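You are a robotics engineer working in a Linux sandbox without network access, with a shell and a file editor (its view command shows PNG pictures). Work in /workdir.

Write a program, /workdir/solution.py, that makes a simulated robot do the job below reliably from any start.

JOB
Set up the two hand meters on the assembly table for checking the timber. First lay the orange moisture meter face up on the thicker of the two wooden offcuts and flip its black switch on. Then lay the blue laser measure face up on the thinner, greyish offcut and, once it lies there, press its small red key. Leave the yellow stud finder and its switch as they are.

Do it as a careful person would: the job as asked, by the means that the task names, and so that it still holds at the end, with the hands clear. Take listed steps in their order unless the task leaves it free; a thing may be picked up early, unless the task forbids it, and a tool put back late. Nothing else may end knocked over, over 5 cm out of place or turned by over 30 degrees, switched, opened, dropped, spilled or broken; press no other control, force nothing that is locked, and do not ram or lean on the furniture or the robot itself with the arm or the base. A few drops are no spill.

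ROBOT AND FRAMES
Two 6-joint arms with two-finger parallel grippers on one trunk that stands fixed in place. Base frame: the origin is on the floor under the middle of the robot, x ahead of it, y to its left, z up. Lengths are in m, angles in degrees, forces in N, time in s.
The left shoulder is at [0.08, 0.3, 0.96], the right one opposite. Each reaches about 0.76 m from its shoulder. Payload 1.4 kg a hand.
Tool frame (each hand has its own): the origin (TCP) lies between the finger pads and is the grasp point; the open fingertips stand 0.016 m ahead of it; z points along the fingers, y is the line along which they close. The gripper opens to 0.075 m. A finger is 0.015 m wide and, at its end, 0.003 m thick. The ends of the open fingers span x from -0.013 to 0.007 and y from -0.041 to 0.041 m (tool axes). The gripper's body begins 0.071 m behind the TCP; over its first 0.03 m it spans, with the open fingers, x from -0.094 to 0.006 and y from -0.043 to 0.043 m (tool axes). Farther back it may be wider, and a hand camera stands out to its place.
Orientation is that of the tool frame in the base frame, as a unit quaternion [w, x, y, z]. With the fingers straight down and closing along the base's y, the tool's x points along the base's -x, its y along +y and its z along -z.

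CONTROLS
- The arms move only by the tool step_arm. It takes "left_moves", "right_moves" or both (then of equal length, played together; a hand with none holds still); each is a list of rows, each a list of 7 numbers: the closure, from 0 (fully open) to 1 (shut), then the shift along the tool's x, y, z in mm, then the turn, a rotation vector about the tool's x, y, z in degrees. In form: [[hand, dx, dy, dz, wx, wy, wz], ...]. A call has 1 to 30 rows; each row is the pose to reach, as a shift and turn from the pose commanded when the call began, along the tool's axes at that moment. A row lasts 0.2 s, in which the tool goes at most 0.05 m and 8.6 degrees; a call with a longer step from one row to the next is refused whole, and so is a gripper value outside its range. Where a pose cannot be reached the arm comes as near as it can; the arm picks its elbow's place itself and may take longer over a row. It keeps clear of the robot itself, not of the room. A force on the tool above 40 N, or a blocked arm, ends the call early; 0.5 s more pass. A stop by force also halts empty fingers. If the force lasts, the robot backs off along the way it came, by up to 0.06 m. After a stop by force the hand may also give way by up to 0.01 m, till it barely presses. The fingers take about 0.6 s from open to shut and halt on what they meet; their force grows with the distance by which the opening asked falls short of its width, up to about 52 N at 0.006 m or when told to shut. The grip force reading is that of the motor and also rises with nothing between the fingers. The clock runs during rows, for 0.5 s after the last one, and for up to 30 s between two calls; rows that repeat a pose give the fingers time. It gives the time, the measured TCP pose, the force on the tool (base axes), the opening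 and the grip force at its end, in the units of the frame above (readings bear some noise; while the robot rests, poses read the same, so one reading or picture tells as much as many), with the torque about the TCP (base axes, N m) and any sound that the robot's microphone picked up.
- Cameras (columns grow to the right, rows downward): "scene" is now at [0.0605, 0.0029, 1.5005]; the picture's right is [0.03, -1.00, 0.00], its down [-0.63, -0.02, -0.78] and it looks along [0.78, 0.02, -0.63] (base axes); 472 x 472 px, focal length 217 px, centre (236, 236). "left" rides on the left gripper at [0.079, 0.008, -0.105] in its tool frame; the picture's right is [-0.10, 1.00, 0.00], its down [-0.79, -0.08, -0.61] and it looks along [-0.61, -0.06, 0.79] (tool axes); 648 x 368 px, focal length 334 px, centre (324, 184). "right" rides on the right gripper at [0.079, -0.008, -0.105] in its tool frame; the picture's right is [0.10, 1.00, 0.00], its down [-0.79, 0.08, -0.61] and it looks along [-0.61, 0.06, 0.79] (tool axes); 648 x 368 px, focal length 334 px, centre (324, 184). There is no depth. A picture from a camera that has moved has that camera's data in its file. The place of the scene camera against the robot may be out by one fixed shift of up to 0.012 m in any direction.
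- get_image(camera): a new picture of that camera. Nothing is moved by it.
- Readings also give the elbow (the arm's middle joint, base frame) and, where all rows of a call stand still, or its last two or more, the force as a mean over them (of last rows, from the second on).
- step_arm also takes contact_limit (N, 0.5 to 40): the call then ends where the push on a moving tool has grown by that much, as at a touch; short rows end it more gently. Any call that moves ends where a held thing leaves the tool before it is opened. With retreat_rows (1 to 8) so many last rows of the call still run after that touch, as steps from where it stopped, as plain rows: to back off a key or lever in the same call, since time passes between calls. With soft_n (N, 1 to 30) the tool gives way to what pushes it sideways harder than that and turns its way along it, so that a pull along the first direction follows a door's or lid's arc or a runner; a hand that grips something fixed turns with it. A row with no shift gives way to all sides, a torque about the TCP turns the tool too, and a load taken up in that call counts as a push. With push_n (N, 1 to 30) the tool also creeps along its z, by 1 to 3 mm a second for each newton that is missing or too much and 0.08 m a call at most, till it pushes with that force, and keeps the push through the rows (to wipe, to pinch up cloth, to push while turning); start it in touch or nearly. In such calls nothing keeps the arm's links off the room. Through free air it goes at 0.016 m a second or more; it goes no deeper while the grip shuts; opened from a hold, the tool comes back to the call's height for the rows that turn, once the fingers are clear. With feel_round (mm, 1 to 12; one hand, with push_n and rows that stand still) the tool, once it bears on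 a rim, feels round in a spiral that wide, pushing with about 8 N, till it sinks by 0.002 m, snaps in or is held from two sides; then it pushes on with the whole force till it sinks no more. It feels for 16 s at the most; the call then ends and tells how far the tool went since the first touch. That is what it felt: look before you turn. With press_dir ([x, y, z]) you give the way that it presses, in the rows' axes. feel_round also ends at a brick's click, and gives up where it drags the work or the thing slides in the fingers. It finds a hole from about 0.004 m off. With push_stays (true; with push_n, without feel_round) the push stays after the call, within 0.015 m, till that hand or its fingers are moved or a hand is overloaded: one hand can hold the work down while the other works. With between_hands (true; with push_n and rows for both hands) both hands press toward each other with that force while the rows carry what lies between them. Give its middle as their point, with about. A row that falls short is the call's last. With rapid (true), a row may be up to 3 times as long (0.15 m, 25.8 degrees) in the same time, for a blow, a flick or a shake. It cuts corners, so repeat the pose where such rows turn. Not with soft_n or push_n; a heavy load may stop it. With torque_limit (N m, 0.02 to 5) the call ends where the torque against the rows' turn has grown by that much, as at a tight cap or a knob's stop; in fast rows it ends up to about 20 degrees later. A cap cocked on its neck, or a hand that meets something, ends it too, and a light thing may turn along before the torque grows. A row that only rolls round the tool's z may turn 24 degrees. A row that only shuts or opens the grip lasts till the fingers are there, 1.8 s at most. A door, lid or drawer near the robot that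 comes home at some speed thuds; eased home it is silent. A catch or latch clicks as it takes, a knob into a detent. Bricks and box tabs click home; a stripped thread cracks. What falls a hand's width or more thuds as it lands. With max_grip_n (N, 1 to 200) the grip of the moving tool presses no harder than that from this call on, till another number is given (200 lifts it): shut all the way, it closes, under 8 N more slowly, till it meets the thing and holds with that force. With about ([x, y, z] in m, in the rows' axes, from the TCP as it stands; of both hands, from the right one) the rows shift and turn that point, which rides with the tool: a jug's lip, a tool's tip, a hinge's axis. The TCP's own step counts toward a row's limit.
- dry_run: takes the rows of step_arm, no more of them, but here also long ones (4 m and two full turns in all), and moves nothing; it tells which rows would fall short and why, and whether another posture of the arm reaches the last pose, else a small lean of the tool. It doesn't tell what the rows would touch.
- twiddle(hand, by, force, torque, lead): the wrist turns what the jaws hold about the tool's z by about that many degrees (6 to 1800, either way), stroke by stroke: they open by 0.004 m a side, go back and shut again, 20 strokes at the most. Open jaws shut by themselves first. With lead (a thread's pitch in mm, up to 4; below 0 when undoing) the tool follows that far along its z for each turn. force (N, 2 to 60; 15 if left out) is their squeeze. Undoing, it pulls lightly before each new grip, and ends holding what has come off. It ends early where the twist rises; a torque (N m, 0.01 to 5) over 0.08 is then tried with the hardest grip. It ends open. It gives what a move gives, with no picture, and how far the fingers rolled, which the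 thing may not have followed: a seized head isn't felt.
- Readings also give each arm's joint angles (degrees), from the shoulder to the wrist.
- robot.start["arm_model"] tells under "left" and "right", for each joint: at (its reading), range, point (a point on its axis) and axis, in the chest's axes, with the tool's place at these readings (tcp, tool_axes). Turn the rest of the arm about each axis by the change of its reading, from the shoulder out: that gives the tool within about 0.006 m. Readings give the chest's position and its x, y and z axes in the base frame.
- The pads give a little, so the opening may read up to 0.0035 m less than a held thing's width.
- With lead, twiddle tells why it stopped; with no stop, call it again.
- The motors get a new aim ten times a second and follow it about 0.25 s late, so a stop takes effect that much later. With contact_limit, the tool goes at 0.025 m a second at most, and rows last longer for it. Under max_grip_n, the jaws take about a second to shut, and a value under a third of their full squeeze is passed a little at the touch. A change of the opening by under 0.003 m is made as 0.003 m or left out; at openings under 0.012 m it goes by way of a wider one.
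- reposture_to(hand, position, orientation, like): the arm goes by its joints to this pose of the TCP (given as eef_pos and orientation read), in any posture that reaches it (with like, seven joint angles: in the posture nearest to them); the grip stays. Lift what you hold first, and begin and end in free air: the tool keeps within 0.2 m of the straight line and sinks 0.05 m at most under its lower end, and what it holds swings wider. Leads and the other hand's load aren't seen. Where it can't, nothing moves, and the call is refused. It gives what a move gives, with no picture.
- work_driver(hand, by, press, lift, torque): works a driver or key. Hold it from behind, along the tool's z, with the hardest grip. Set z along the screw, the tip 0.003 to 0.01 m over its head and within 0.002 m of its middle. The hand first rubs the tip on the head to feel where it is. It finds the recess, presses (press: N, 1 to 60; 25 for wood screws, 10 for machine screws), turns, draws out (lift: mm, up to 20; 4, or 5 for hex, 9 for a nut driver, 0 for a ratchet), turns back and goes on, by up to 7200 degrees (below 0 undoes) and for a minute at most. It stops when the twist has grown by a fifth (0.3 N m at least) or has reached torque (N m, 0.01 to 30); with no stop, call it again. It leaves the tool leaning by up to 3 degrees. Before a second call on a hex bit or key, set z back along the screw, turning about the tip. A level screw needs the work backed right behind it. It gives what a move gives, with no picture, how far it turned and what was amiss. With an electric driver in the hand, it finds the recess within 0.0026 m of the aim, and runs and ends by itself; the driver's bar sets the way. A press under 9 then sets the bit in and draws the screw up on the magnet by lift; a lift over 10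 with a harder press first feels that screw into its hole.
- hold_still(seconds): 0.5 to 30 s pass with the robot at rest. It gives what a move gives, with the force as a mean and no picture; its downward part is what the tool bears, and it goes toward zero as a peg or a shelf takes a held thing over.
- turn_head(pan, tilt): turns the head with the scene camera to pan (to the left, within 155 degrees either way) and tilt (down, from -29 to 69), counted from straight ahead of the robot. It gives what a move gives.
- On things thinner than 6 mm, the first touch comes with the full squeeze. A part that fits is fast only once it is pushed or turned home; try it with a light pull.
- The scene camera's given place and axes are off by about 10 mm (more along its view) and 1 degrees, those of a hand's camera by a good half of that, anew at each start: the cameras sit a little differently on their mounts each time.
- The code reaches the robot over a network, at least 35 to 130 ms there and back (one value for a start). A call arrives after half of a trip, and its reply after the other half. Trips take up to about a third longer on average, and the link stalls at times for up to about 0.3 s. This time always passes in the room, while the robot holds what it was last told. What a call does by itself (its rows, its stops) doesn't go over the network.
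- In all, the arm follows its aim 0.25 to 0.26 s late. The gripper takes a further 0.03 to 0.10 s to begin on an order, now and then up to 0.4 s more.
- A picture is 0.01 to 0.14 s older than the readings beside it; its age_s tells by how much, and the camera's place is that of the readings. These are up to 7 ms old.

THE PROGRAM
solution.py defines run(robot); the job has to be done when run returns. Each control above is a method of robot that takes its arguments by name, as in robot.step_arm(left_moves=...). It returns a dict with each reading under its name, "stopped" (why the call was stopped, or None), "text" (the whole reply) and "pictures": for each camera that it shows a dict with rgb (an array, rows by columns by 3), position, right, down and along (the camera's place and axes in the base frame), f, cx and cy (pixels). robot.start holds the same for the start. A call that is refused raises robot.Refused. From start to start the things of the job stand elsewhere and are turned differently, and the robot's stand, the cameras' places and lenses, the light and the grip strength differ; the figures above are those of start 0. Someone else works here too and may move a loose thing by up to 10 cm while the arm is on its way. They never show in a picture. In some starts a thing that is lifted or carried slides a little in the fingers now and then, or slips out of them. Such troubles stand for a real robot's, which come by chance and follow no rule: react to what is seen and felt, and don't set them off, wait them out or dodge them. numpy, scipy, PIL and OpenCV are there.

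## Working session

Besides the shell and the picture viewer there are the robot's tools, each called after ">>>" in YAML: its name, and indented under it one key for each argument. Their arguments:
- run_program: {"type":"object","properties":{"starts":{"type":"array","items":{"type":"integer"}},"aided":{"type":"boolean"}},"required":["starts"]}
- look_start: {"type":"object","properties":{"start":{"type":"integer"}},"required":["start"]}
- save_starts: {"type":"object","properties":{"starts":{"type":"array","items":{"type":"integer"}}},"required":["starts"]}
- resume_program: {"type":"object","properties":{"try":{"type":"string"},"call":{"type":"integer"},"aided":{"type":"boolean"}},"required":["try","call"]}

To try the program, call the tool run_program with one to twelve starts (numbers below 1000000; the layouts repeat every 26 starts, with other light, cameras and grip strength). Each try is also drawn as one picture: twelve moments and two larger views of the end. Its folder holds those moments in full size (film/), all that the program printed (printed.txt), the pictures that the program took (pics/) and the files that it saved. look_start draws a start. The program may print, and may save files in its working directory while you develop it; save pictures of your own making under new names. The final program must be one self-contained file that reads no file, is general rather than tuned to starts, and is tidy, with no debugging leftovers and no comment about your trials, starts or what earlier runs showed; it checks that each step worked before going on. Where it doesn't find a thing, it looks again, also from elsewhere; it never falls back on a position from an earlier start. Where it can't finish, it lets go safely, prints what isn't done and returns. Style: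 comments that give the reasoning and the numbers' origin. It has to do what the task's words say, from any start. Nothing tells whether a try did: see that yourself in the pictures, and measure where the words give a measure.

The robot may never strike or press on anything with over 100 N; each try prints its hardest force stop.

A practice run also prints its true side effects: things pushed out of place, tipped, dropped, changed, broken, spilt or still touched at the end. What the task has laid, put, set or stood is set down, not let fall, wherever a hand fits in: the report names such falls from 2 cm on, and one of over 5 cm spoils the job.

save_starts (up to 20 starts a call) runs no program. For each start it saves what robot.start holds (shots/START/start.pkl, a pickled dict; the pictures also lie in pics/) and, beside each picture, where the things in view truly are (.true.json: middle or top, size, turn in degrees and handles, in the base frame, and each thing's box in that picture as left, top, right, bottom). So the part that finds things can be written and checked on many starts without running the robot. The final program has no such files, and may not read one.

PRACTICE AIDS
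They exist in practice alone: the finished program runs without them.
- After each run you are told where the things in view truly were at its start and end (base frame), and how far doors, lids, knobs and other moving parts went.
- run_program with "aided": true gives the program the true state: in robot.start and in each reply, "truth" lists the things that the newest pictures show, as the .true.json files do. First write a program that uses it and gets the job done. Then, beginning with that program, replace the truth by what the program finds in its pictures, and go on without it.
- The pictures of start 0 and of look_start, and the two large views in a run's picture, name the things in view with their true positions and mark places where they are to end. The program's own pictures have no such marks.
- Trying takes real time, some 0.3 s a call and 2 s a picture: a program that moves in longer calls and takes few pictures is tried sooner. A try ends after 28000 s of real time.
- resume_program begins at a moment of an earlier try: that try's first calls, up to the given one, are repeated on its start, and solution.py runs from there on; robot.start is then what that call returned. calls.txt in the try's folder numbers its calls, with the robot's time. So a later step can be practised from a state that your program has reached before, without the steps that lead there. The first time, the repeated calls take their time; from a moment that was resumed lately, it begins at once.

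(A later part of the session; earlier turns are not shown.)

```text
truly, at the start (base frame, m): moisture meter middle [0.627, -0.153, 0.914], turned 76.0 degrees; stud offcut middle [0.574, -0.275, 0.919], turned 172.0 degrees; laser measure middle [0.523, -0.04, 0.914], turned -68.0 degrees; floor plank offcut middle [0.508, 0.136, 0.91], turned -72.0 degrees; stud finder middle [0.745, -0.165, 0.915], turned -3.0 degrees; dust cloth middle [0.624, 0.449, 0.902], its own corners [[0.494, 0.566, 0.901], [0.505, 0.327, 0.902], [0.747, 0.337, 0.901], [0.735, 0.572, 0.901]], 100% lying open; smoke detector middle [0.61, -0.472, 0.918], turned -90.0 degrees; smoke detector battery cover middle [0.634, -0.472, 0.939], turned to -0.0 degrees (shut 0.0, open 110.0); nine volt battery middle [0.571, -0.581, 0.908], turned -70.0 degrees; batteries drawer middle [0.654, -0.3, 0.7], slid to 0.0 (shut 0.0, open 0.34); wood dowel middle [0.554, 0.664, 0.68], turned -85.0 degrees
truly, at the end (base frame, m): moisture meter middle [0.627, -0.153, 0.914], turned 76.0 degrees; stud offcut middle [0.574, -0.275, 0.919], turned 172.0 degrees; laser measure middle [0.523, -0.04, 0.914], turned -68.0 degrees; floor plank offcut middle [0.563, 0.149, 0.91], turned -70.0 degrees; laser measure m button middle [0.512, -0.044, 0.932], slid to -0.0 (shut 0.0, open 0.004); stud finder middle [0.745, -0.165, 0.915], turned -3.0 degrees; smoke detector test button middle [0.578, -0.472, 0.94], slid to -0.0 (shut 0.0, open 0.004); nine volt battery middle [0.571, -0.581, 0.908], turned -70.0 degrees; smoke detector middle [0.61, -0.472, 0.918], turned -90.0 degrees; dust cloth middle [0.624, 0.449, 0.902], its own corners [[0.494, 0.566, 0.901], [0.505, 0.327, 0.902], [0.747, 0.337, 0.901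], [0.735, 0.572, 0.901]], 100% lying open; smoke detector battery cover middle [0.634, -0.472, 0.939], turned to -0.0 degrees (shut 0.0, open 110.0)
truly, parts that move: smoke detector battery cover turns from 0 (shut) to 110 (open) degrees: -0 at the start, -0 to -0 on the way, -0 at the end; batteries drawer slides from 0 (shut) to 340 (open) mm: 0 at the start, 0 to 0 on the way, 0 at the end; smoke detector test button slides from 0 (shut) to 4 (open) mm: -0 at the start, -0 to -0 on the way, -0 at the end; moisture meter switch turns from 0 (shut) to 50 (open) degrees: -0 at the start, -0 to -0 on the way, -0 at the end; laser measure m button slides from 0 (shut) to 4 (open) mm: -0 at the start, -0 to -0 on the way, -0 at the end; stud finder switch turns from 0 (shut) to 50 (open) degrees: -0 at the start, -0 to -0 on the way, -0 at the end; bulb test board switch turns from 0 (shut) to 50 (open) degrees: -0 at the start, -0 to -0 on the way, -0 at the end
entre': [0.523, -0.04, 0.914], 'yaw': -68.0, 'tilt': 0}
    floor plank offcut laser measure m button {'centre': [0.512, -0.044, 0.932], 'handles': [[0.512, -0.044, 0.936]], 'now': -0.0}
left cmd [0.3879 0.0253 1.058 ] err mm [-0.9424  0.3357  1.6   ] deg [-0.3  -0.27 -0.19] F [-8.1, 6.8, -6.9] gap 0.075 None []
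    laser measure moisture meter {'centre': [0.627, -0.153, 0.914], 'yaw': 76.0, 'tilt': 0}
    laser measure moisture meter switch {'centre': [0.658, -0.161, 0.939], 'handles': [[0.662, -0.162, 0.946]], 'now': -0.0}
    laser measure laser measure {'centre': [0.523, -0.04, 0.914], 'yaw': -68.0, 'tilt': 0}
    laser measure laser measure m button {'centre': [0.512, -0.044, 0.932], 'handles': [[0.512, -0.044, 0.936]], 'now': -0.0}
left cmd [ 0.443  -0.0382  1.018 ] err mm [-1.4203  3.4971  0.7   ] deg [ 0.14  0.47 -0.23] F [-2.5, 3.5, -1.4] gap 0.075 None []
    laser measure moisture meter {'centre': [0.627, -0.153, 0.914], 'yaw': 76.0, 'tilt': 0}
    laser measure moisture meter switch {'centre': [0.658, -0.161, 0.939], 'handles': [[0.662, -0.162, 0.946]], 'now': -0.0}
    laser measure laser measure {'centre': [0.523, -0.04, 0.914], 'yaw': -68.0, 'tilt': 0}
    laser measure laser measure m button {'centre': [0.512, -0.044, 0.932], 'handles': [[0.512, -0.044, 0.936]], 'now': -0.0}
left cmd [ 0.493  -0.0393  0.988 ] err mm [-3.2076 -0.4761  4.    ] deg [-0.43  0.23 -0.21] F [-8.3, 8.1, -2.5] gap 0.075 None []
    laser measure moisture meter {'centre': [0.627, -0.153, 0.914], 'yaw': 76.0, 'tilt': 0}
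    laser measure moisture meter switch {'centre': [0.658, -0.161, 0.939], 'handles': [[0.662, -0.162, 0.946]], 'now': -0.0}
    laser measure laser measure {'centre': [0.523, -0.04, 0.914], 'yaw': -68.0, 'tilt': 0}
    laser measure laser measure m button {'centre': [0.512, -0.044, 0.932], 'handles': [[0.512, -0.044, 0.936]], 'now': -0.0}
left cmd [0.36 0.3  1.06] err mm [-0.5 -0.1 -4.7] deg [0.34 0.52 0.04] F [2.5, -1.1, 0.8] gap 0.075 None []
left cmd [0.24 0.47 1.  ] err mm [ 1.6 -1.3  1.4] deg [ 0.43 -0.44 -0.69] F [2.5, 2.0, 3.0] gap 0.075 None []
    clear2 moisture meter {'centre': [0.627, -0.153, 0.914], 'yaw': 76.0, 'tilt': 0}
    clear2 moisture meter switch {'centre': [0.658, -0.161, 0.939], 'handles': [[0.662, -0.162, 0.946]], 'now': -0.0}
    clear2 laser measure {'centre': [0.523, -0.04, 0.914], 'yaw': -68.0, 'tilt': 0}
    clear2 laser measure m button {'centre': [0.512, -0.044, 0.932], 'handles': [[0.512, -0.044, 0.936]], 'now': -0.0}

start 110: the program ran to its end; ended at 31 s after 33 calls; force stops 0; side effects: none; picture: runs/007_start110/film.png
truly, at the start (base frame, m): moisture meter middle [0.518, -0.066, 0.914], turned 78.0 degrees; stud offcut middle [0.59, -0.193, 0.919], turned 2.0 degrees; moisture meter switch middle [0.55, -0.072, 0.939], turned to -0.0 degrees (shut 0.0, open 50.0); laser measure middle [0.536, 0.066, 0.914], turned -111.0 degrees; floor plank offcut middle [0.587, 0.292, 0.91], turned 127.0 degrees; stud finder middle [0.725, -0.055, 0.915], turned -43.0 degrees; smoke detector test button middle [0.578, -0.373, 0.94], slid to -0.0 (shut 0.0, open 0.004); smoke detector middle [0.61, -0.373, 0.918], turned -90.0 degrees; dust cloth middle [0.624, 0.549, 0.902], its own corners [[0.494, 0.666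, 0.901], [0.505, 0.427, 0.902], [0.747, 0.437, 0.901], [0.735, 0.672, 0.901]], 100% lying open; smoke detector battery cover middle [0.634, -0.373, 0.939], turned to -0.0 degrees (shut 0.0, open 110.0); dry cell middle [0.557, -0.166, 0.681], turned -89.0 degrees; dry cell middle [0.558, -0.093, 0.681], turned -87.0 degrees; batteries drawer middle [0.654, -0.2, 0.7], slid to 0.0 (shut 0.0, open 0.34)
truly, at the end (base frame, m): moisture meter middle [0.518, -0.066, 0.914], turned 78.0 degrees; stud offcut middle [0.59, -0.193, 0.919], turned 2.0 degrees; moisture meter switch middle [0.55, -0.072, 0.939], turned to -0.0 degrees (shut 0.0, open 50.0); laser measure middle [0.536, 0.066, 0.914], turned -111.0 degrees; floor plank offcut middle [0.587, 0.292, 0.91], turned 127.0 degrees; laser measure m button middle [0.525, 0.07, 0.932], slid to -0.0 (shut 0.0, open 0.004); stud finder middle [0.725, -0.055, 0.915], turned -43.0 degrees; nine volt battery middle [0.571, -0.481, 0.908], turned -70.0 degrees; smoke detector test button middle [0.578, -0.373, 0.94], slid to -0.0 (shut 0.0, open 0.004); smoke detector middle [0.61, -0.373, 0.918], turned -90.0 degrees; dust cloth middle [0.624, 0.549, 0.902], its own corners [[0.494, 0.666, 0.901], [0.505, 0.427, 0.902], [0.747, 0.437, 0.901], [0.735, 0.672, 0.901]], 100% lying open; smoke detector battery cover middle [0.634, -0.373, 0.939], turned to -0.0 degrees (shut 0.0, open 110.0); wire nut middle [0.502, -0.395, 0.687], turned -86.0 degrees; wire nut middle [0.5, -0.358, 0.687], turned -88.0 degrees; wire nut middle [0.5, -0.323, 0.687], turned -108.0 degrees
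truly, parts that move: moisture meter switch turns from 0 (shut) to 50 (open) degrees: -0 at the start, -0 to -0 on the way, -0 at the end; smoke detector test button slides from 0 (shut) to 4 (open) mm: -0 at the start, -0 to -0 on the way, -0 at the end; smoke detector battery cover turns from 0 (shut) to 110 (open) degrees: -0 at the start, -0 to -0 on the way, -0 at the end; batteries drawer slides from 0 (shut) to 340 (open) mm: 0 at the start, 0 to 0 on the way, 0 at the end; laser measure m button slides from 0 (shut) to 4 (open) mm: -0 at the start, -0 to -0 on the way, -0 at the end; stud finder switch turns from 0 (shut) to 50 (open) degrees: -0 at the start, -0 to -0 on the way, -0 at the end; bulb test board switch turns from 0 (shut) to 50 (open) degrees: -0 at the start, -0 to -0 on the way, -0 at the end; tag printer print button slides from 0 (shut) to 4 (open) mm: -0 at the start, -0 to -0 on the way, -0 at the end
er measure {'centre': [0.536, 0.066, 0.914], 'yaw': -111.0, 'tilt': 0}
    floor plank offcut laser measure m button {'centre': [0.525, 0.07, 0.932], 'handles': [[0.525, 0.07, 0.936]], 'now': -0.0}
left cmd [0.3996 0.1285 1.058 ] err mm [-0.8418 -1.6016 -1.1   ] deg [-0.19 -0.43 -0.17] F [-6.5, 3.4, -6.0] gap 0.0751 None []
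    laser measure moisture meter {'centre': [0.518, -0.066, 0.914], 'yaw': 78.0, 'tilt': 0}
    laser measure moisture meter switch {'centre': [0.55, -0.072, 0.939], 'handles': [[0.553, -0.073, 0.946]], 'now': -0.0}
    laser measure laser measure {'centre': [0.536, 0.066, 0.914], 'yaw': -111.0, 'tilt': 0}
    laser measure laser measure m button {'centre': [0.525, 0.07, 0.932], 'handles': [[0.525, 0.07, 0.936]], 'now': -0.0}
left cmd [0.4613 0.0947 1.018 ] err mm [-1.5136 -0.1694  4.4   ] deg [-0.14 -0.21 -0.09] F [-6.5, 5.5, -2.7] gap 0.0751 None []
    laser measure moisture meter {'centre': [0.518, -0.066, 0.914], 'yaw': 78.0, 'tilt': 0}
    laser measure moisture meter switch {'centre': [0.55, -0.072, 0.939], 'handles': [[0.553, -0.073, 0.946]], 'now': -0.0}
    laser measure laser measure {'centre': [0.536, 0.066, 0.914], 'yaw': -111.0, 'tilt': 0}
    laser measure laser measure m button {'centre': [0.525, 0.07, 0.932], 'handles': [[0.525, 0.07, 0.936]], 'now': -0.0}
left cmd [0.508  0.0768 0.988 ] err mm [-2.9926 -2.651   1.6   ] deg [-0.01 -0.09 -0.05] F [-8.6, 4.6, -3.3] gap 0.0751 None []
    laser measure moisture meter {'centre': [0.518, -0.066, 0.914], 'yaw': 78.0, 'tilt': 0}
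    laser measure moisture meter switch {'centre': [0.55, -0.072, 0.939], 'handles': [[0.553, -0.073, 0.946]], 'now': -0.0}
    laser measure laser measure {'centre': [0.536, 0.066, 0.914], 'yaw': -111.0, 'tilt': 0}
    laser measure laser measure m button {'centre': [0.525, 0.07, 0.932], 'handles': [[0.525, 0.07, 0.936]], 'now': -0.0}
left cmd [0.36 0.3  1.06] err mm [ 4.4  2.  -2.1] deg [ 0.45 -0.17  0.06] F [2.6, -0.3, 0.9] gap 0.0751 None []
left cmd [0.24 0.47 1.  ] err mm [ 1.  -0.2  1.7] deg [ 0.43 -0.44 -0.08] F [-1.5, -2.5, -0.4] gap 0.0751 None []
    clear2 moisture meter {'centre': [0.518, -0.066, 0.914], 'yaw': 78.0, 'tilt': 0}
    clear2 moisture meter switch {'centre': [0.55, -0.072, 0.939], 'handles': [[0.553, -0.073, 0.946]], 'now': -0.0}
    clear2 laser measure {'centre': [0.536, 0.066, 0.914], 'yaw': -111.0, 'tilt': 0}
    clear2 laser measure m button {'centre': [0.525, 0.07, 0.932], 'handles': [[0.525, 0.07, 0.936]], 'now': -0.0}

start 111: the program ran to its end; ended at 31 s after 29 calls; force stops 0; side effects: none; picture: runs/007_start111/film.png
truly, at the start (base frame, m): moisture meter middle [0.561, 0.084, 0.914], turned -93.0 degrees; stud offcut middle [0.673, -0.054, 0.919], turned 165.0 degrees; laser measure middle [0.5, 0.189, 0.914], turned -133.0 degrees; floor plank offcut middle [0.675, 0.353, 0.91], turned -167.0 degrees; stud finder middle [0.698, 0.149, 0.915], turned 4.0 degrees; smoke detector test button middle [0.578, -0.231, 0.94], slid to -0.0 (shut 0.0, open 0.004); smoke detector middle [0.61, -0.231, 0.918], turned -90.0 degrees; nine volt battery middle [0.571, -0.481, 0.908], turned -70.0 degrees; smoke detector battery cover middle [0.634, -0.231, 0.939], turned to -0.0 degrees (shut 0.0, open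 110.0); dry cell middle [0.557, -0.166, 0.681], turned -89.0 degrees; batteries drawer middle [0.654, -0.2, 0.7], slid to 0.0 (shut 0.0, open 0.34); dry cell middle [0.558, -0.093, 0.681], turned -87.0 degrees; dust cloth middle [0.624, 0.549, 0.902], its own corners [[0.494, 0.666, 0.901], [0.505, 0.427, 0.902], [0.747, 0.437, 0.901], [0.735, 0.672, 0.901]], 100% lying open; dry cell middle [0.558, -0.023, 0.681], turned -86.0 degrees; work gloves middle [0.723, -0.601, 0.913], turned -2.0 degrees
truly, at the end (base frame, m): moisture meter middle [0.561, 0.084, 0.914], turned -93.0 degrees; stud offcut middle [0.673, -0.054, 0.919], turned 165.0 degrees; moisture meter switch middle [0.529, 0.085, 0.939], turned to -0.0 degrees (shut 0.0, open 50.0); laser measure middle [0.5, 0.189, 0.914], turned -133.0 degrees; floor plank offcut middle [0.675, 0.353, 0.91], turned -167.0 degrees; laser measure m button middle [0.491, 0.197, 0.932], slid to -0.0 (shut 0.0, open 0.004); stud finder middle [0.698, 0.149, 0.915], turned 4.0 degrees; nine volt battery middle [0.571, -0.481, 0.908], turned -70.0 degrees; dust cloth middle [0.624, 0.549, 0.902], its own corners [[0.494, 0.666, 0.901], [0.505, 0.427, 0.902], [0.747, 0.437, 0.901], [0.735, 0.672, 0.901]], 100% lying open; smoke detector test button middle [0.578, -0.231, 0.94], slid to -0.0 (shut 0.0, open 0.004); smoke detector middle [0.61, -0.231, 0.918], turned -90.0 degrees
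truly, parts that move: smoke detector test button slides from 0 (shut) to 4 (open) mm: -0 at the start, -0 to -0 on the way, -0 at the end; smoke detector battery cover turns from 0 (shut) to 110 (open) degrees: -0 at the start, -0 to -0 on the way, -0 at the end; batteries drawer slides from 0 (shut) to 340 (open) mm: 0 at the start, 0 to 0 on the way, 0 at the end; moisture meter switch turns from 0 (shut) to 50 (open) degrees: -0 at the start, -0 to -0 on the way, -0 at the end; stud finder switch turns from 0 (shut) to 50 (open) degrees: -0 at the start, -0 to -0 on the way, -0 at the end; bulb test board switch turns from 0 (shut) to 50 (open) degrees: -0 at the start, -0 to -0 on the way, -0 at the end; laser measure m button slides from 0 (shut) to 4 (open) mm: -0 at the start, -0 to -0 on the way, -0 at the end; tag printer print button slides from 0 (shut) to 4 (open) mm: -0 at the start, -0 to -0 on the way, -0 at the end
 plank offcut laser measure {'centre': [0.5, 0.189, 0.914], 'yaw': -133.0, 'tilt': 0}
    floor plank offcut laser measure m button {'centre': [0.491, 0.197, 0.932], 'handles': [[0.491, 0.197, 0.936]], 'now': -0.0}
left cmd [0.3617 0.2472 1.058 ] err mm [5.2682 0.4458 0.3   ] deg [ 0.1  -0.43  0.52] F [1.5, 1.1, 0.2] gap 0.075 None []
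    laser measure moisture meter {'centre': [0.561, 0.084, 0.914], 'yaw': -93.0, 'tilt': 0}
    laser measure moisture meter switch {'centre': [0.529, 0.085, 0.939], 'handles': [[0.526, 0.086, 0.946]], 'now': -0.0}
    laser measure laser measure {'centre': [0.5, 0.189, 0.914], 'yaw': -133.0, 'tilt': 0}
    laser measure laser measure m button {'centre': [0.491, 0.197, 0.932], 'handles': [[0.491, 0.197, 0.936]], 'now': -0.0}
left cmd [0.4415 0.2436 1.018 ] err mm [-0.2917 -1.5599  4.1   ] deg [ 0.22 -0.4   0.24] F [-1.1, -1.3, 0.6] gap 0.075 None []
    laser measure moisture meter {'centre': [0.561, 0.084, 0.914], 'yaw': -93.0, 'tilt': 0}
    laser measure moisture meter switch {'centre': [0.529, 0.085, 0.939], 'handles': [[0.526, 0.086, 0.946]], 'now': -0.0}
    laser measure laser measure {'centre': [0.5, 0.189, 0.914], 'yaw': -133.0, 'tilt': 0}
    laser measure laser measure m button {'centre': [0.491, 0.197, 0.932], 'handles': [[0.491, 0.197, 0.936]], 'now': -0.0}
left cmd [0.4781 0.2095 0.988 ] err mm [-4.2594  1.94    2.3   ] deg [-0.1   0.36  0.22] F [-8.4, 1.3, -3.3] gap 0.075 None []
    laser measure moisture meter {'centre': [0.561, 0.084, 0.914], 'yaw': -93.0, 'tilt': 0}
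    laser measure moisture meter switch {'centre': [0.529, 0.085, 0.939], 'handles': [[0.526, 0.086, 0.946]], 'now': -0.0}
    laser measure laser measure {'centre': [0.5, 0.189, 0.914], 'yaw': -133.0, 'tilt': 0}
    laser measure laser measure m button {'centre': [0.491, 0.197, 0.932], 'handles': [[0.491, 0.197, 0.936]], 'now': -0.0}
left cmd [0.36 0.3  1.06] err mm [ 2.2 -0.6 -3. ] deg [-0.14  0.75 -0.71] F [-3.4, -0.7, -5.8] gap 0.075 None []
left cmd [0.24 0.47 1.  ] err mm [0.7 1.3 1.3] deg [ 0.16 -0.68  0.03] F [1.0, -1.1, 2.0] gap 0.075 None []
    clear2 moisture meter {'centre': [0.561, 0.084, 0.914], 'yaw': -93.0, 'tilt': 0}
    clear2 moisture meter switch {'centre': [0.529, 0.085, 0.939], 'handles': [[0.526, 0.086, 0.946]], 'now': -0.0}
    clear2 laser measure {'centre': [0.5, 0.189, 0.914], 'yaw': -133.0, 'tilt': 0}
    clear2 laser measure m button {'centre': [0.491, 0.197, 0.932], 'handles': [[0.491, 0.197, 0.936]], 'now': -0.0}

start 112: the program ran to its end; ended at 34 s after 33 calls; force stops 0; side effects: none; picture: runs/007_start112/film.png
truly, at the start (base frame, m): moisture meter middle [0.554, -0.025, 0.914], turned 129.0 degrees; stud offcut middle [0.554, -0.17, 0.919], turned 0.0 degrees; moisture meter switch middle [0.579, -0.005, 0.939], turned to -0.0 degrees (shut 0.0, open 50.0); laser measure middle [0.592, 0.101, 0.914], turned -74.0 degrees; floor plank offcut middle [0.614, 0.24, 0.91], turned 2.0 degrees; stud finder middle [0.725, -0.011, 0.915], turned -166.0 degrees; smoke detector test button middle [0.552, -0.32, 0.94], slid to -0.0 (shut 0.0, open 0.004); smoke detector middle [0.584, -0.32, 0.918], turned -90.0 degrees; smoke detector battery cover middle [0.608, -0.32, 0.939], turned to -0.0 degrees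 (shut 0.0, open 110.0); wire nut middle [0.537, -0.325, 0.687], turned -104.0 degrees; nine volt battery middle [0.571, -0.481, 0.908], turned -70.0 degrees; dry cell middle [0.557, -0.166, 0.681], turned -89.0 degrees; dry cell middle [0.558, -0.093, 0.681], turned -87.0 degrees; batteries drawer middle [0.654, -0.2, 0.7], slid to 0.0 (shut 0.0, open 0.34); dust cloth middle [0.624, 0.549, 0.902], its own corners [[0.494, 0.666, 0.901], [0.505, 0.427, 0.902], [0.747, 0.437, 0.901], [0.735, 0.672, 0.901]], 100% lying open; dry cell middle [0.558, -0.023, 0.681], turned -86.0 degrees
truly, at the end (base frame, m): moisture meter middle [0.554, -0.025, 0.914], turned 129.0 degrees; stud offcut middle [0.554, -0.17, 0.919], turned 0.0 degrees; moisture meter switch middle [0.579, -0.005, 0.939], turned to -0.0 degrees (shut 0.0, open 50.0); laser measure middle [0.592, 0.101, 0.914], turned -74.0 degrees; floor plank offcut middle [0.614, 0.24, 0.91], turned 2.0 degrees; laser measure m button middle [0.58, 0.098, 0.932], slid to -0.0 (shut 0.0, open 0.004); stud finder middle [0.725, -0.011, 0.915], turned -166.0 degrees; nine volt battery middle [0.571, -0.481, 0.908], turned -70.0 degrees; smoke detector test button middle [0.552, -0.32, 0.94], slid to -0.0 (shut 0.0, open 0.004); smoke detector middle [0.584, -0.32, 0.918], turned -90.0 degrees; smoke detector battery cover middle [0.608, -0.32, 0.939], turned to -0.0 degrees (shut 0.0, open 110.0); dust cloth middle [0.624, 0.549, 0.902], its own corners [[0.494, 0.666, 0.901], [0.505, 0.427, 0.902], [0.747, 0.437, 0.901], [0.735, 0.672, 0.901]], 100% lying open
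truly, parts that move: moisture meter switch turns from 0 (shut) to 50 (open) degrees: -0 at the start, -0 to -0 on the way, -0 at the end; smoke detector test button slides from 0 (shut) to 4 (open) mm: -0 at the start, -0 to -0 on the way, -0 at the end; smoke detector battery cover turns from 0 (shut) to 110 (open) degrees: -0 at the start, -0 to -0 on the way, -0 at the end; batteries drawer slides from 0 (shut) to 340 (open) mm: 0 at the start, 0 to 0 on the way, 0 at the end; laser measure m button slides from 0 (shut) to 4 (open) mm: -0 at the start, -0 to -0 on the way, -0 at the end; stud finder switch turns from 0 (shut) to 50 (open) degrees: -0 at the start, -0 to -0 on the way, -0 at the end; bulb test board switch turns from 0 (shut) to 50 (open) degrees: -0 at the start, -0 to -0 on the way, -0 at the end; tag printer print button slides from 0 (shut) to 4 (open) mm: -0 at the start, -0 to -0 on the way, -0 at the end
measure {'centre': [0.592, 0.101, 0.914], 'yaw': -74.0, 'tilt': 0}
    floor plank offcut laser measure m button {'centre': [0.58, 0.098, 0.932], 'handles': [[0.58, 0.098, 0.936]], 'now': -0.0}
left cmd [0.4443 0.1271 1.058 ] err mm [ 0.4172 -0.37    0.1   ] deg [-0.49 -0.33 -0.29] F [-4.8, 3.7, -4.5] gap 0.0749 None []
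    laser measure moisture meter {'centre': [0.554, -0.025, 0.914], 'yaw': 129.0, 'tilt': 0}
    laser measure moisture meter switch {'centre': [0.579, -0.005, 0.939], 'handles': [[0.581, -0.003, 0.946]], 'now': -0.0}
    laser measure laser measure {'centre': [0.592, 0.101, 0.914], 'yaw': -74.0, 'tilt': 0}
    laser measure laser measure m button {'centre': [0.58, 0.098, 0.932], 'handles': [[0.58, 0.098, 0.936]], 'now': -0.0}
left cmd [0.5145 0.081  1.018 ] err mm [-1.5451  2.9185  3.6   ] deg [-0.1   0.22 -0.09] F [-10.6, 7.6, -5.4] gap 0.0749 None []
    laser measure moisture meter {'centre': [0.554, -0.025, 0.914], 'yaw': 129.0, 'tilt': 0}
    laser measure moisture meter switch {'centre': [0.579, -0.005, 0.939], 'handles': [[0.581, -0.003, 0.946]], 'now': -0.0}
    laser measure laser measure {'centre': [0.592, 0.101, 0.914], 'yaw': -74.0, 'tilt': 0}
    laser measure laser measure m button {'centre': [0.58, 0.098, 0.932], 'handles': [[0.58, 0.098, 0.936]], 'now': -0.0}
left cmd [0.563  0.0935 0.988 ] err mm [-3.3544 -1.6931  2.9   ] deg [-0.43  0.56 -0.04] F [2.6, -1.5, 0.8] gap 0.0749 None []
    laser measure moisture meter {'centre': [0.554, -0.025, 0.914], 'yaw': 129.0, 'tilt': 0}
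    laser measure moisture meter switch {'centre': [0.579, -0.005, 0.939], 'handles': [[0.581, -0.003, 0.946]], 'now': -0.0}
    laser measure laser measure {'centre': [0.592, 0.101, 0.914], 'yaw': -74.0, 'tilt': 0}
    laser measure laser measure m button {'centre': [0.58, 0.098, 0.932], 'handles': [[0.58, 0.098, 0.936]], 'now': -0.0}
left cmd [0.36 0.3  1.06] err mm [ 3.6 -0.5 -0.7] deg [ 0.33 -0.29  0.16] F [0.5, -1.1, -0.4] gap 0.0749 None []
left cmd [0.24 0.47 1.  ] err mm [ 2.  -0.8  2.3] deg [ 0.37 -0.59  0.03] F [-1.5, -1.9, 0.0] gap 0.0749 None []
    clear2 moisture meter {'centre': [0.554, -0.025, 0.914], 'yaw': 129.0, 'tilt': 0}
    clear2 moisture meter switch {'centre': [0.579, -0.005, 0.939], 'handles': [[0.581, -0.003, 0.946]], 'now': -0.0}
    clear2 laser measure {'centre': [0.592, 0.101, 0.914], 'yaw': -74.0, 'tilt': 0}
    clear2 laser measure m button {'centre': [0.58, 0.098, 0.932], 'handles': [[0.58, 0.098, 0.936]], 'now': -0.0}
```

```bash
cd /workdir; ls; ls runs dev; cat dev/kin.py; cat dev/base0.py; cat solution.py
```

```text
dev
m0.png
m1.png
pics
runs
shots
solution.py
start0
tab.py
z.png
z2.png
dev:
base0.py
fit0.py
k0.py
k1.py
kin.py
mont.py
t1.py
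t2.py
t3.py
t4.py

runs:
002_start1
004_start0
005_start9
006_start9
007_start101
007_start102
007_start103
007_start104
007_start105
007_start106
007_start107
007_start108
007_start109
007_start110
007_start111
007_start112
import numpy as np
from scipy.spatial.transform import Rotation as Rot
np.set_printoptions(precision=4,suppress=True,linewidth=160)
SIDE={'left':1,'right':-1}
L1=0.264;L2=np.hypot(0.245,0.06);A2=np.degrees(np.arctan2(0.06,0.245))
def ik(hand,p,R):
    """returns joint angles (az,q2,q3,q4,q5,q6) in a hand-neutral convention, stretch"""
    C=p-0.1663*R[:,2]-0.044*R[:,0]
    d=C-np.array([0.06,0.3*SIDE[hand],0.96])
    az=np.arctan2(d[1],d[0]);r=np.hypot(d[0],d[1])-0.02
    Rz=Rot.from_euler('z',az).as_matrix();M=Rz.T@R
    z=M[:,2]
    side=np.arcsin(np.clip(z[1],-1,1))
    out=np.arctan2(z[0],-z[2])   # outward pitch of wrist link
    W=np.array([r-0.074*np.sin(out),d[2]+0.074*np.cos(out)])
    D=np.linalg.norm(W)
    x0=np.array([-np.cos(out),0,-np.sin(out)]);y0=np.cross(z,x0)
    roll=np.arctan2(M[:,0]@y0,M[:,0]@x0)
    c=np.clip((L1**2+D**2-L2**2)/(2*L1*D),-1,1)
    q2=np.degrees(np.arctan2(W[0],W[1])-np.arccos(c))
    ce=np.clip((D**2-L1**2-L2**2)/(2*L1*L2),-1,1)
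    q3=np.degrees(np.arccos(ce))+A2
    q4=180-np.degrees(out)-q2-q3
    return np.array([np.degrees(az),q2,q3,q4,np.degrees(side),np.degrees(roll)]),D
def tool(heading,tilt,roll=0):
    R0=np.diag([-1.,1,-1])
    return Rot.from_euler('z',heading,degrees=True).as_matrix()@Rot.from_euler('y',-tilt,degrees=True).as_matrix()@R0@Rot.from_euler('z',roll,degrees=True).as_matrix()
import numpy as np, cv2, pickle, os, time
from scipy.spatial.transform import Rotation as Rot, Slerp
np.set_printoptions(precision=4,suppress=True,linewidth=160)
def tool(heading,tilt,roll=0):
    R0=np.diag([-1.,1,-1])
    return Rot.from_euler('z',heading,degrees=True).as_matrix()@Rot.from_euler('y',-tilt,degrees=True).as_matrix()@R0@Rot.from_euler('z',roll,degrees=True).as_matrix()
def pose(r,h):
    q=r[h+'_orientation']
    return np.array(r[h+'_eef_pos'],float),Rot.from_quat([q[1],q[2],q[3],q[0]]).as_matrix()
class Bot:
    def __init__(s,robot):
        s.r=robot;s.last=robot.start;s.cmd={h:pose(robot.start,h) for h in ('left','right')};s.g={'left':0,'right':0};s.log=[]
    def go(s,h,p,R,g=None,v=0.03,w=7,hold=0,**kw):
        p=np.array(p,float);p0,R0=s.cmd[h]
        if g is not None:s.g[h]=g
        d=R0.T@(p-p0);rv=Rot.from_matrix(R0.T@R).as_rotvec(degrees=True)
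        n=int(max(1,np.ceil(np.linalg.norm(d)/v),np.ceil(np.linalg.norm(rv)/w)))
        rows=[[s.g[h],*(d*1000*k/n),*(rv*k/n)] for k in list(range(1,n+1))+[n]*hold]
        r=s.r.step_arm(**{h+'_moves':[[float(x) for x in a] for a in rows]},**kw);s.last=r
        s.cmd[h]=(p,R);m,Rm=pose(r,h)
        print(h,'cmd',p,'err mm',(m-p)*1000,'deg',Rot.from_matrix(Rm@R.T).as_rotvec(degrees=True).round(2),'F',r[h+'_ft_force'],'gap',r[h+'_finger_gap'],r['stopped'],list(r.get('pictures',{})))
        return r
    def pic(s,c,name):
        r=s.r.get_image(camera=c)
        s.log.append((name,c,r,dict(s.last)))
        pickle.dump(s.log,open('log.pkl','wb'))
        return r
    def truth(s,show=True):
        r=s.r.get_image(camera='scene')
        t={x['name']:x for x in r['truth']} if isinstance(r['truth'],list) else {x['name']:x for x in r['truth']['things']}
        s.T=getattr(s,'T',{});s.T.update(t);return s.T
    def see(s,c,name):
        r=s.pic(c,name)
        t={x['name']:x for x in r['truth']} if isinstance(r['truth'],list) else {x['name']:x for x in r['truth']['things']}
        s.T=getattr(s,'T',{});s.T.update(t)
        for n in t:
            if 'moisture' in n or 'laser' in n: print('   ',name,n,{k:v for k,v in t[n].items() if k in('centre','yaw','tilt','now','handles')})
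        return s.T
    def fine(s,h,p,R,n=1,**kw):
        p=np.array(p,float)
        r=s.go(h,p,R,**kw)
        for i in range(n):
            m,Rm=pose(r,h);r=s.go(h,s.cmd[h][0]+(p-m),R)
        return r
    def park(s):
        for h,sg in (('left',1),('right',-1)):
            s.go(h,[0.33,0.3*sg,1.0],tool(0,0),v=0.045)
            s.go(h,[0.24,0.47*sg,1.0],tool(45*sg,0),v=0.045,w=8)
        s.r.turn_head(pan=3,tilt=48)
def u2(a): return np.array([np.cos(np.radians(a)),np.sin(np.radians(a)),0])
Z=np.array([0,0,1.])
import numpy as np, cv2, pickle, os, time
from scipy.spatial.transform import Rotation as Rot, Slerp
np.set_printoptions(precision=4,suppress=True,linewidth=160)
def tool(heading,tilt,roll=0):
    R0=np.diag([-1.,1,-1])
    return Rot.from_euler('z',heading,degrees=True).as_matrix()@Rot.from_euler('y',-tilt,degrees=True).as_matrix()@R0@Rot.from_euler('z',roll,degrees=True).as_matrix()
def pose(r,h):
    q=r[h+'_orientation']
    return np.array(r[h+'_eef_pos'],float),Rot.from_quat([q[1],q[2],q[3],q[0]]).as_matrix()
class Bot:
    def __init__(s,robot):
        s.r=robot;s.last=robot.start;s.cmd={h:pose(robot.start,h) for h in ('left','right')};s.g={'left':0,'right':0};s.log=[]
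    def go(s,h,p,R,g=None,v=0.03,w=7,hold=0,**kw):
        p=np.array(p,float);p0,R0=s.cmd[h]
        if g is not None:s.g[h]=g
        d=R0.T@(p-p0);rv=Rot.from_matrix(R0.T@R).as_rotvec(degrees=True)
        n=int(max(1,np.ceil(np.linalg.norm(d)/v),np.ceil(np.linalg.norm(rv)/w)))
        rows=[[s.g[h],*(d*1000*k/n),*(rv*k/n)] for k in list(range(1,n+1))+[n]*hold]
        r=s.r.step_arm(**{h+'_moves':[[float(x) for x in a] for a in rows]},**kw);s.last=r
        s.cmd[h]=(p,R);m,Rm=pose(r,h)
        print(h,'cmd',p,'err mm',(m-p)*1000,'deg',Rot.from_matrix(Rm@R.T).as_rotvec(degrees=True).round(2),'F',r[h+'_ft_force'],'gap',r[h+'_finger_gap'],r['stopped'],list(r.get('pictures',{})))
        return r
    def pic(s,c,name):
        r=s.r.get_image(camera=c)
        s.log.append((name,c,r,dict(s.last)))
        pickle.dump(s.log,open('log.pkl','wb'))
        return r
    def truth(s,show=True):
        r=s.r.get_image(camera='scene')
        t={x['name']:x for x in r['truth']} if isinstance(r['truth'],list) else {x['name']:x for x in r['truth']['things']}
        s.T=getattr(s,'T',{});s.T.update(t);return s.T
    def see(s,c,name):
        r=s.pic(c,name)
        t={x['name']:x for x in r['truth']} if isinstance(r['truth'],list) else {x['name']:x for x in r['truth']['things']}
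        s.T=getattr(s,'T',{});s.T.update(t)
        for n in t:
            if 'moisture' in n or 'laser' in n: print('   ',name,n,{k:v for k,v in t[n].items() if k in('centre','yaw','tilt','now','handles')})
        return s.T
    def fine(s,h,p,R,n=1,**kw):
        p=np.array(p,float)
        r=s.go(h,p,R,**kw)
        for i in range(n):
            m,Rm=pose(r,h);r=s.go(h,s.cmd[h][0]+(p-m),R)
        return r
    def park(s):
        for h,sg in (('left',1),('right',-1)):
            s.go(h,[0.33,0.3*sg,1.0],tool(0,0),v=0.045)
            s.go(h,[0.24,0.47*sg,1.0],tool(45*sg,0),v=0.045,w=8)
        s.r.turn_head(pan=3,tilt=48)
def u2(a): return np.array([np.cos(np.radians(a)),np.sin(np.radians(a)),0])
Z=np.array([0,0,1.])
import numpy as np
from scipy.spatial.transform import Rotation as Rot
np.set_printoptions(precision=4,suppress=True,linewidth=160)
SIDE={'left':1,'right':-1}
L1=0.264;L2=np.hypot(0.245,0.06);A2=np.degrees(np.arctan2(0.06,0.245))
def ik(hand,p,R):
    """returns joint angles (az,q2,q3,q4,q5,q6) in a hand-neutral convention, stretch"""
    C=p-0.1663*R[:,2]-0.044*R[:,0]
    d=C-np.array([0.06,0.3*SIDE[hand],0.96])
    az=np.arctan2(d[1],d[0]);r=np.hypot(d[0],d[1])-0.02
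    Rz=Rot.from_euler('z',az).as_matrix();M=Rz.T@R
    z=M[:,2]
    side=np.arcsin(np.clip(z[1],-1,1))
    out=np.arctan2(z[0],-z[2])   # outward pitch of wrist link
    W=np.array([r-0.074*np.sin(out),d[2]+0.074*np.cos(out)])
    D=np.linalg.norm(W)
    x0=np.array([-np.cos(out),0,-np.sin(out)]);y0=np.cross(z,x0)
    roll=np.arctan2(M[:,0]@y0,M[:,0]@x0)
    c=np.clip((L1**2+D**2-L2**2)/(2*L1*D),-1,1)
    q2=np.degrees(np.arctan2(W[0],W[1])-np.arccos(c))
    ce=np.clip((D**2-L1**2-L2**2)/(2*L1*L2),-1,1)
    q3=np.degrees(np.arccos(ce))+A2
    q4=180-np.degrees(out)-q2-q3
    return np.array([np.degrees(az),q2,q3,q4,np.degrees(side),np.degrees(roll)]),D
def tool(heading,tilt,roll=0):
    R0=np.diag([-1.,1,-1])
    return Rot.from_euler('z',heading,degrees=True).as_matrix()@Rot.from_euler('y',-tilt,degrees=True).as_matrix()@R0@Rot.from_euler('z',roll,degrees=True).as_matrix()
def reach(h,p,hd,t0):
    for tilt in range(t0,70,2):
        q,D=ik(h,p,tool(hd,tilt))
        if D<0.505 and abs(q[5])<110: return tilt
def run(robot):
    b=Bot(robot);b.park()
    T=b.see('scene','clear')
    rng=np.random.default_rng(int(T['moisture meter']['centre'][0]*1e3))
    for h,sg,names in (('right',-1,['stud offcut','moisture meter']),('left',1,['floor plank offcut','laser measure'])):
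        b.go(h,[0.36,0.3*sg,1.06],tool(0,15),v=0.045,w=8)
        for n in names:
            for back,up in ([(0.16,0.13),(0.07,0.07)] if 'offcut' in n else [(0.15,0.13),(0.08,0.09),(0.03,0.06)]):
                c=np.array(T[n]['centre']);c[2]=T[n]['foot_top_z'][1]
                rad=np.degrees(np.arctan2(c[1]-0.3*sg,c[0]-0.06))
                ax=T[n]['yaw']+(0 if 'offcut' in n else 90)
                hd=rad+np.clip((ax-rad+90)%180-90,-35,35)*(0.3 if back>0.1 else 1)
                p=c-back*u2(hd)+up*Z;tilt=reach(h,p,hd,14 if back>0.1 else 26)
                if tilt is None or tilt>52: continue
                b.go(h,p,tool(hd,tilt),v=0.045,w=8);T=b.see(h,n)
        b.go(h,[0.36,0.3*sg,1.06],tool(0,15),v=0.045,w=8)
        b.go(h,[0.24,0.47*sg,1.0],tool(45*sg,0),v=0.045,w=8)
    b.see('scene','clear2')
```

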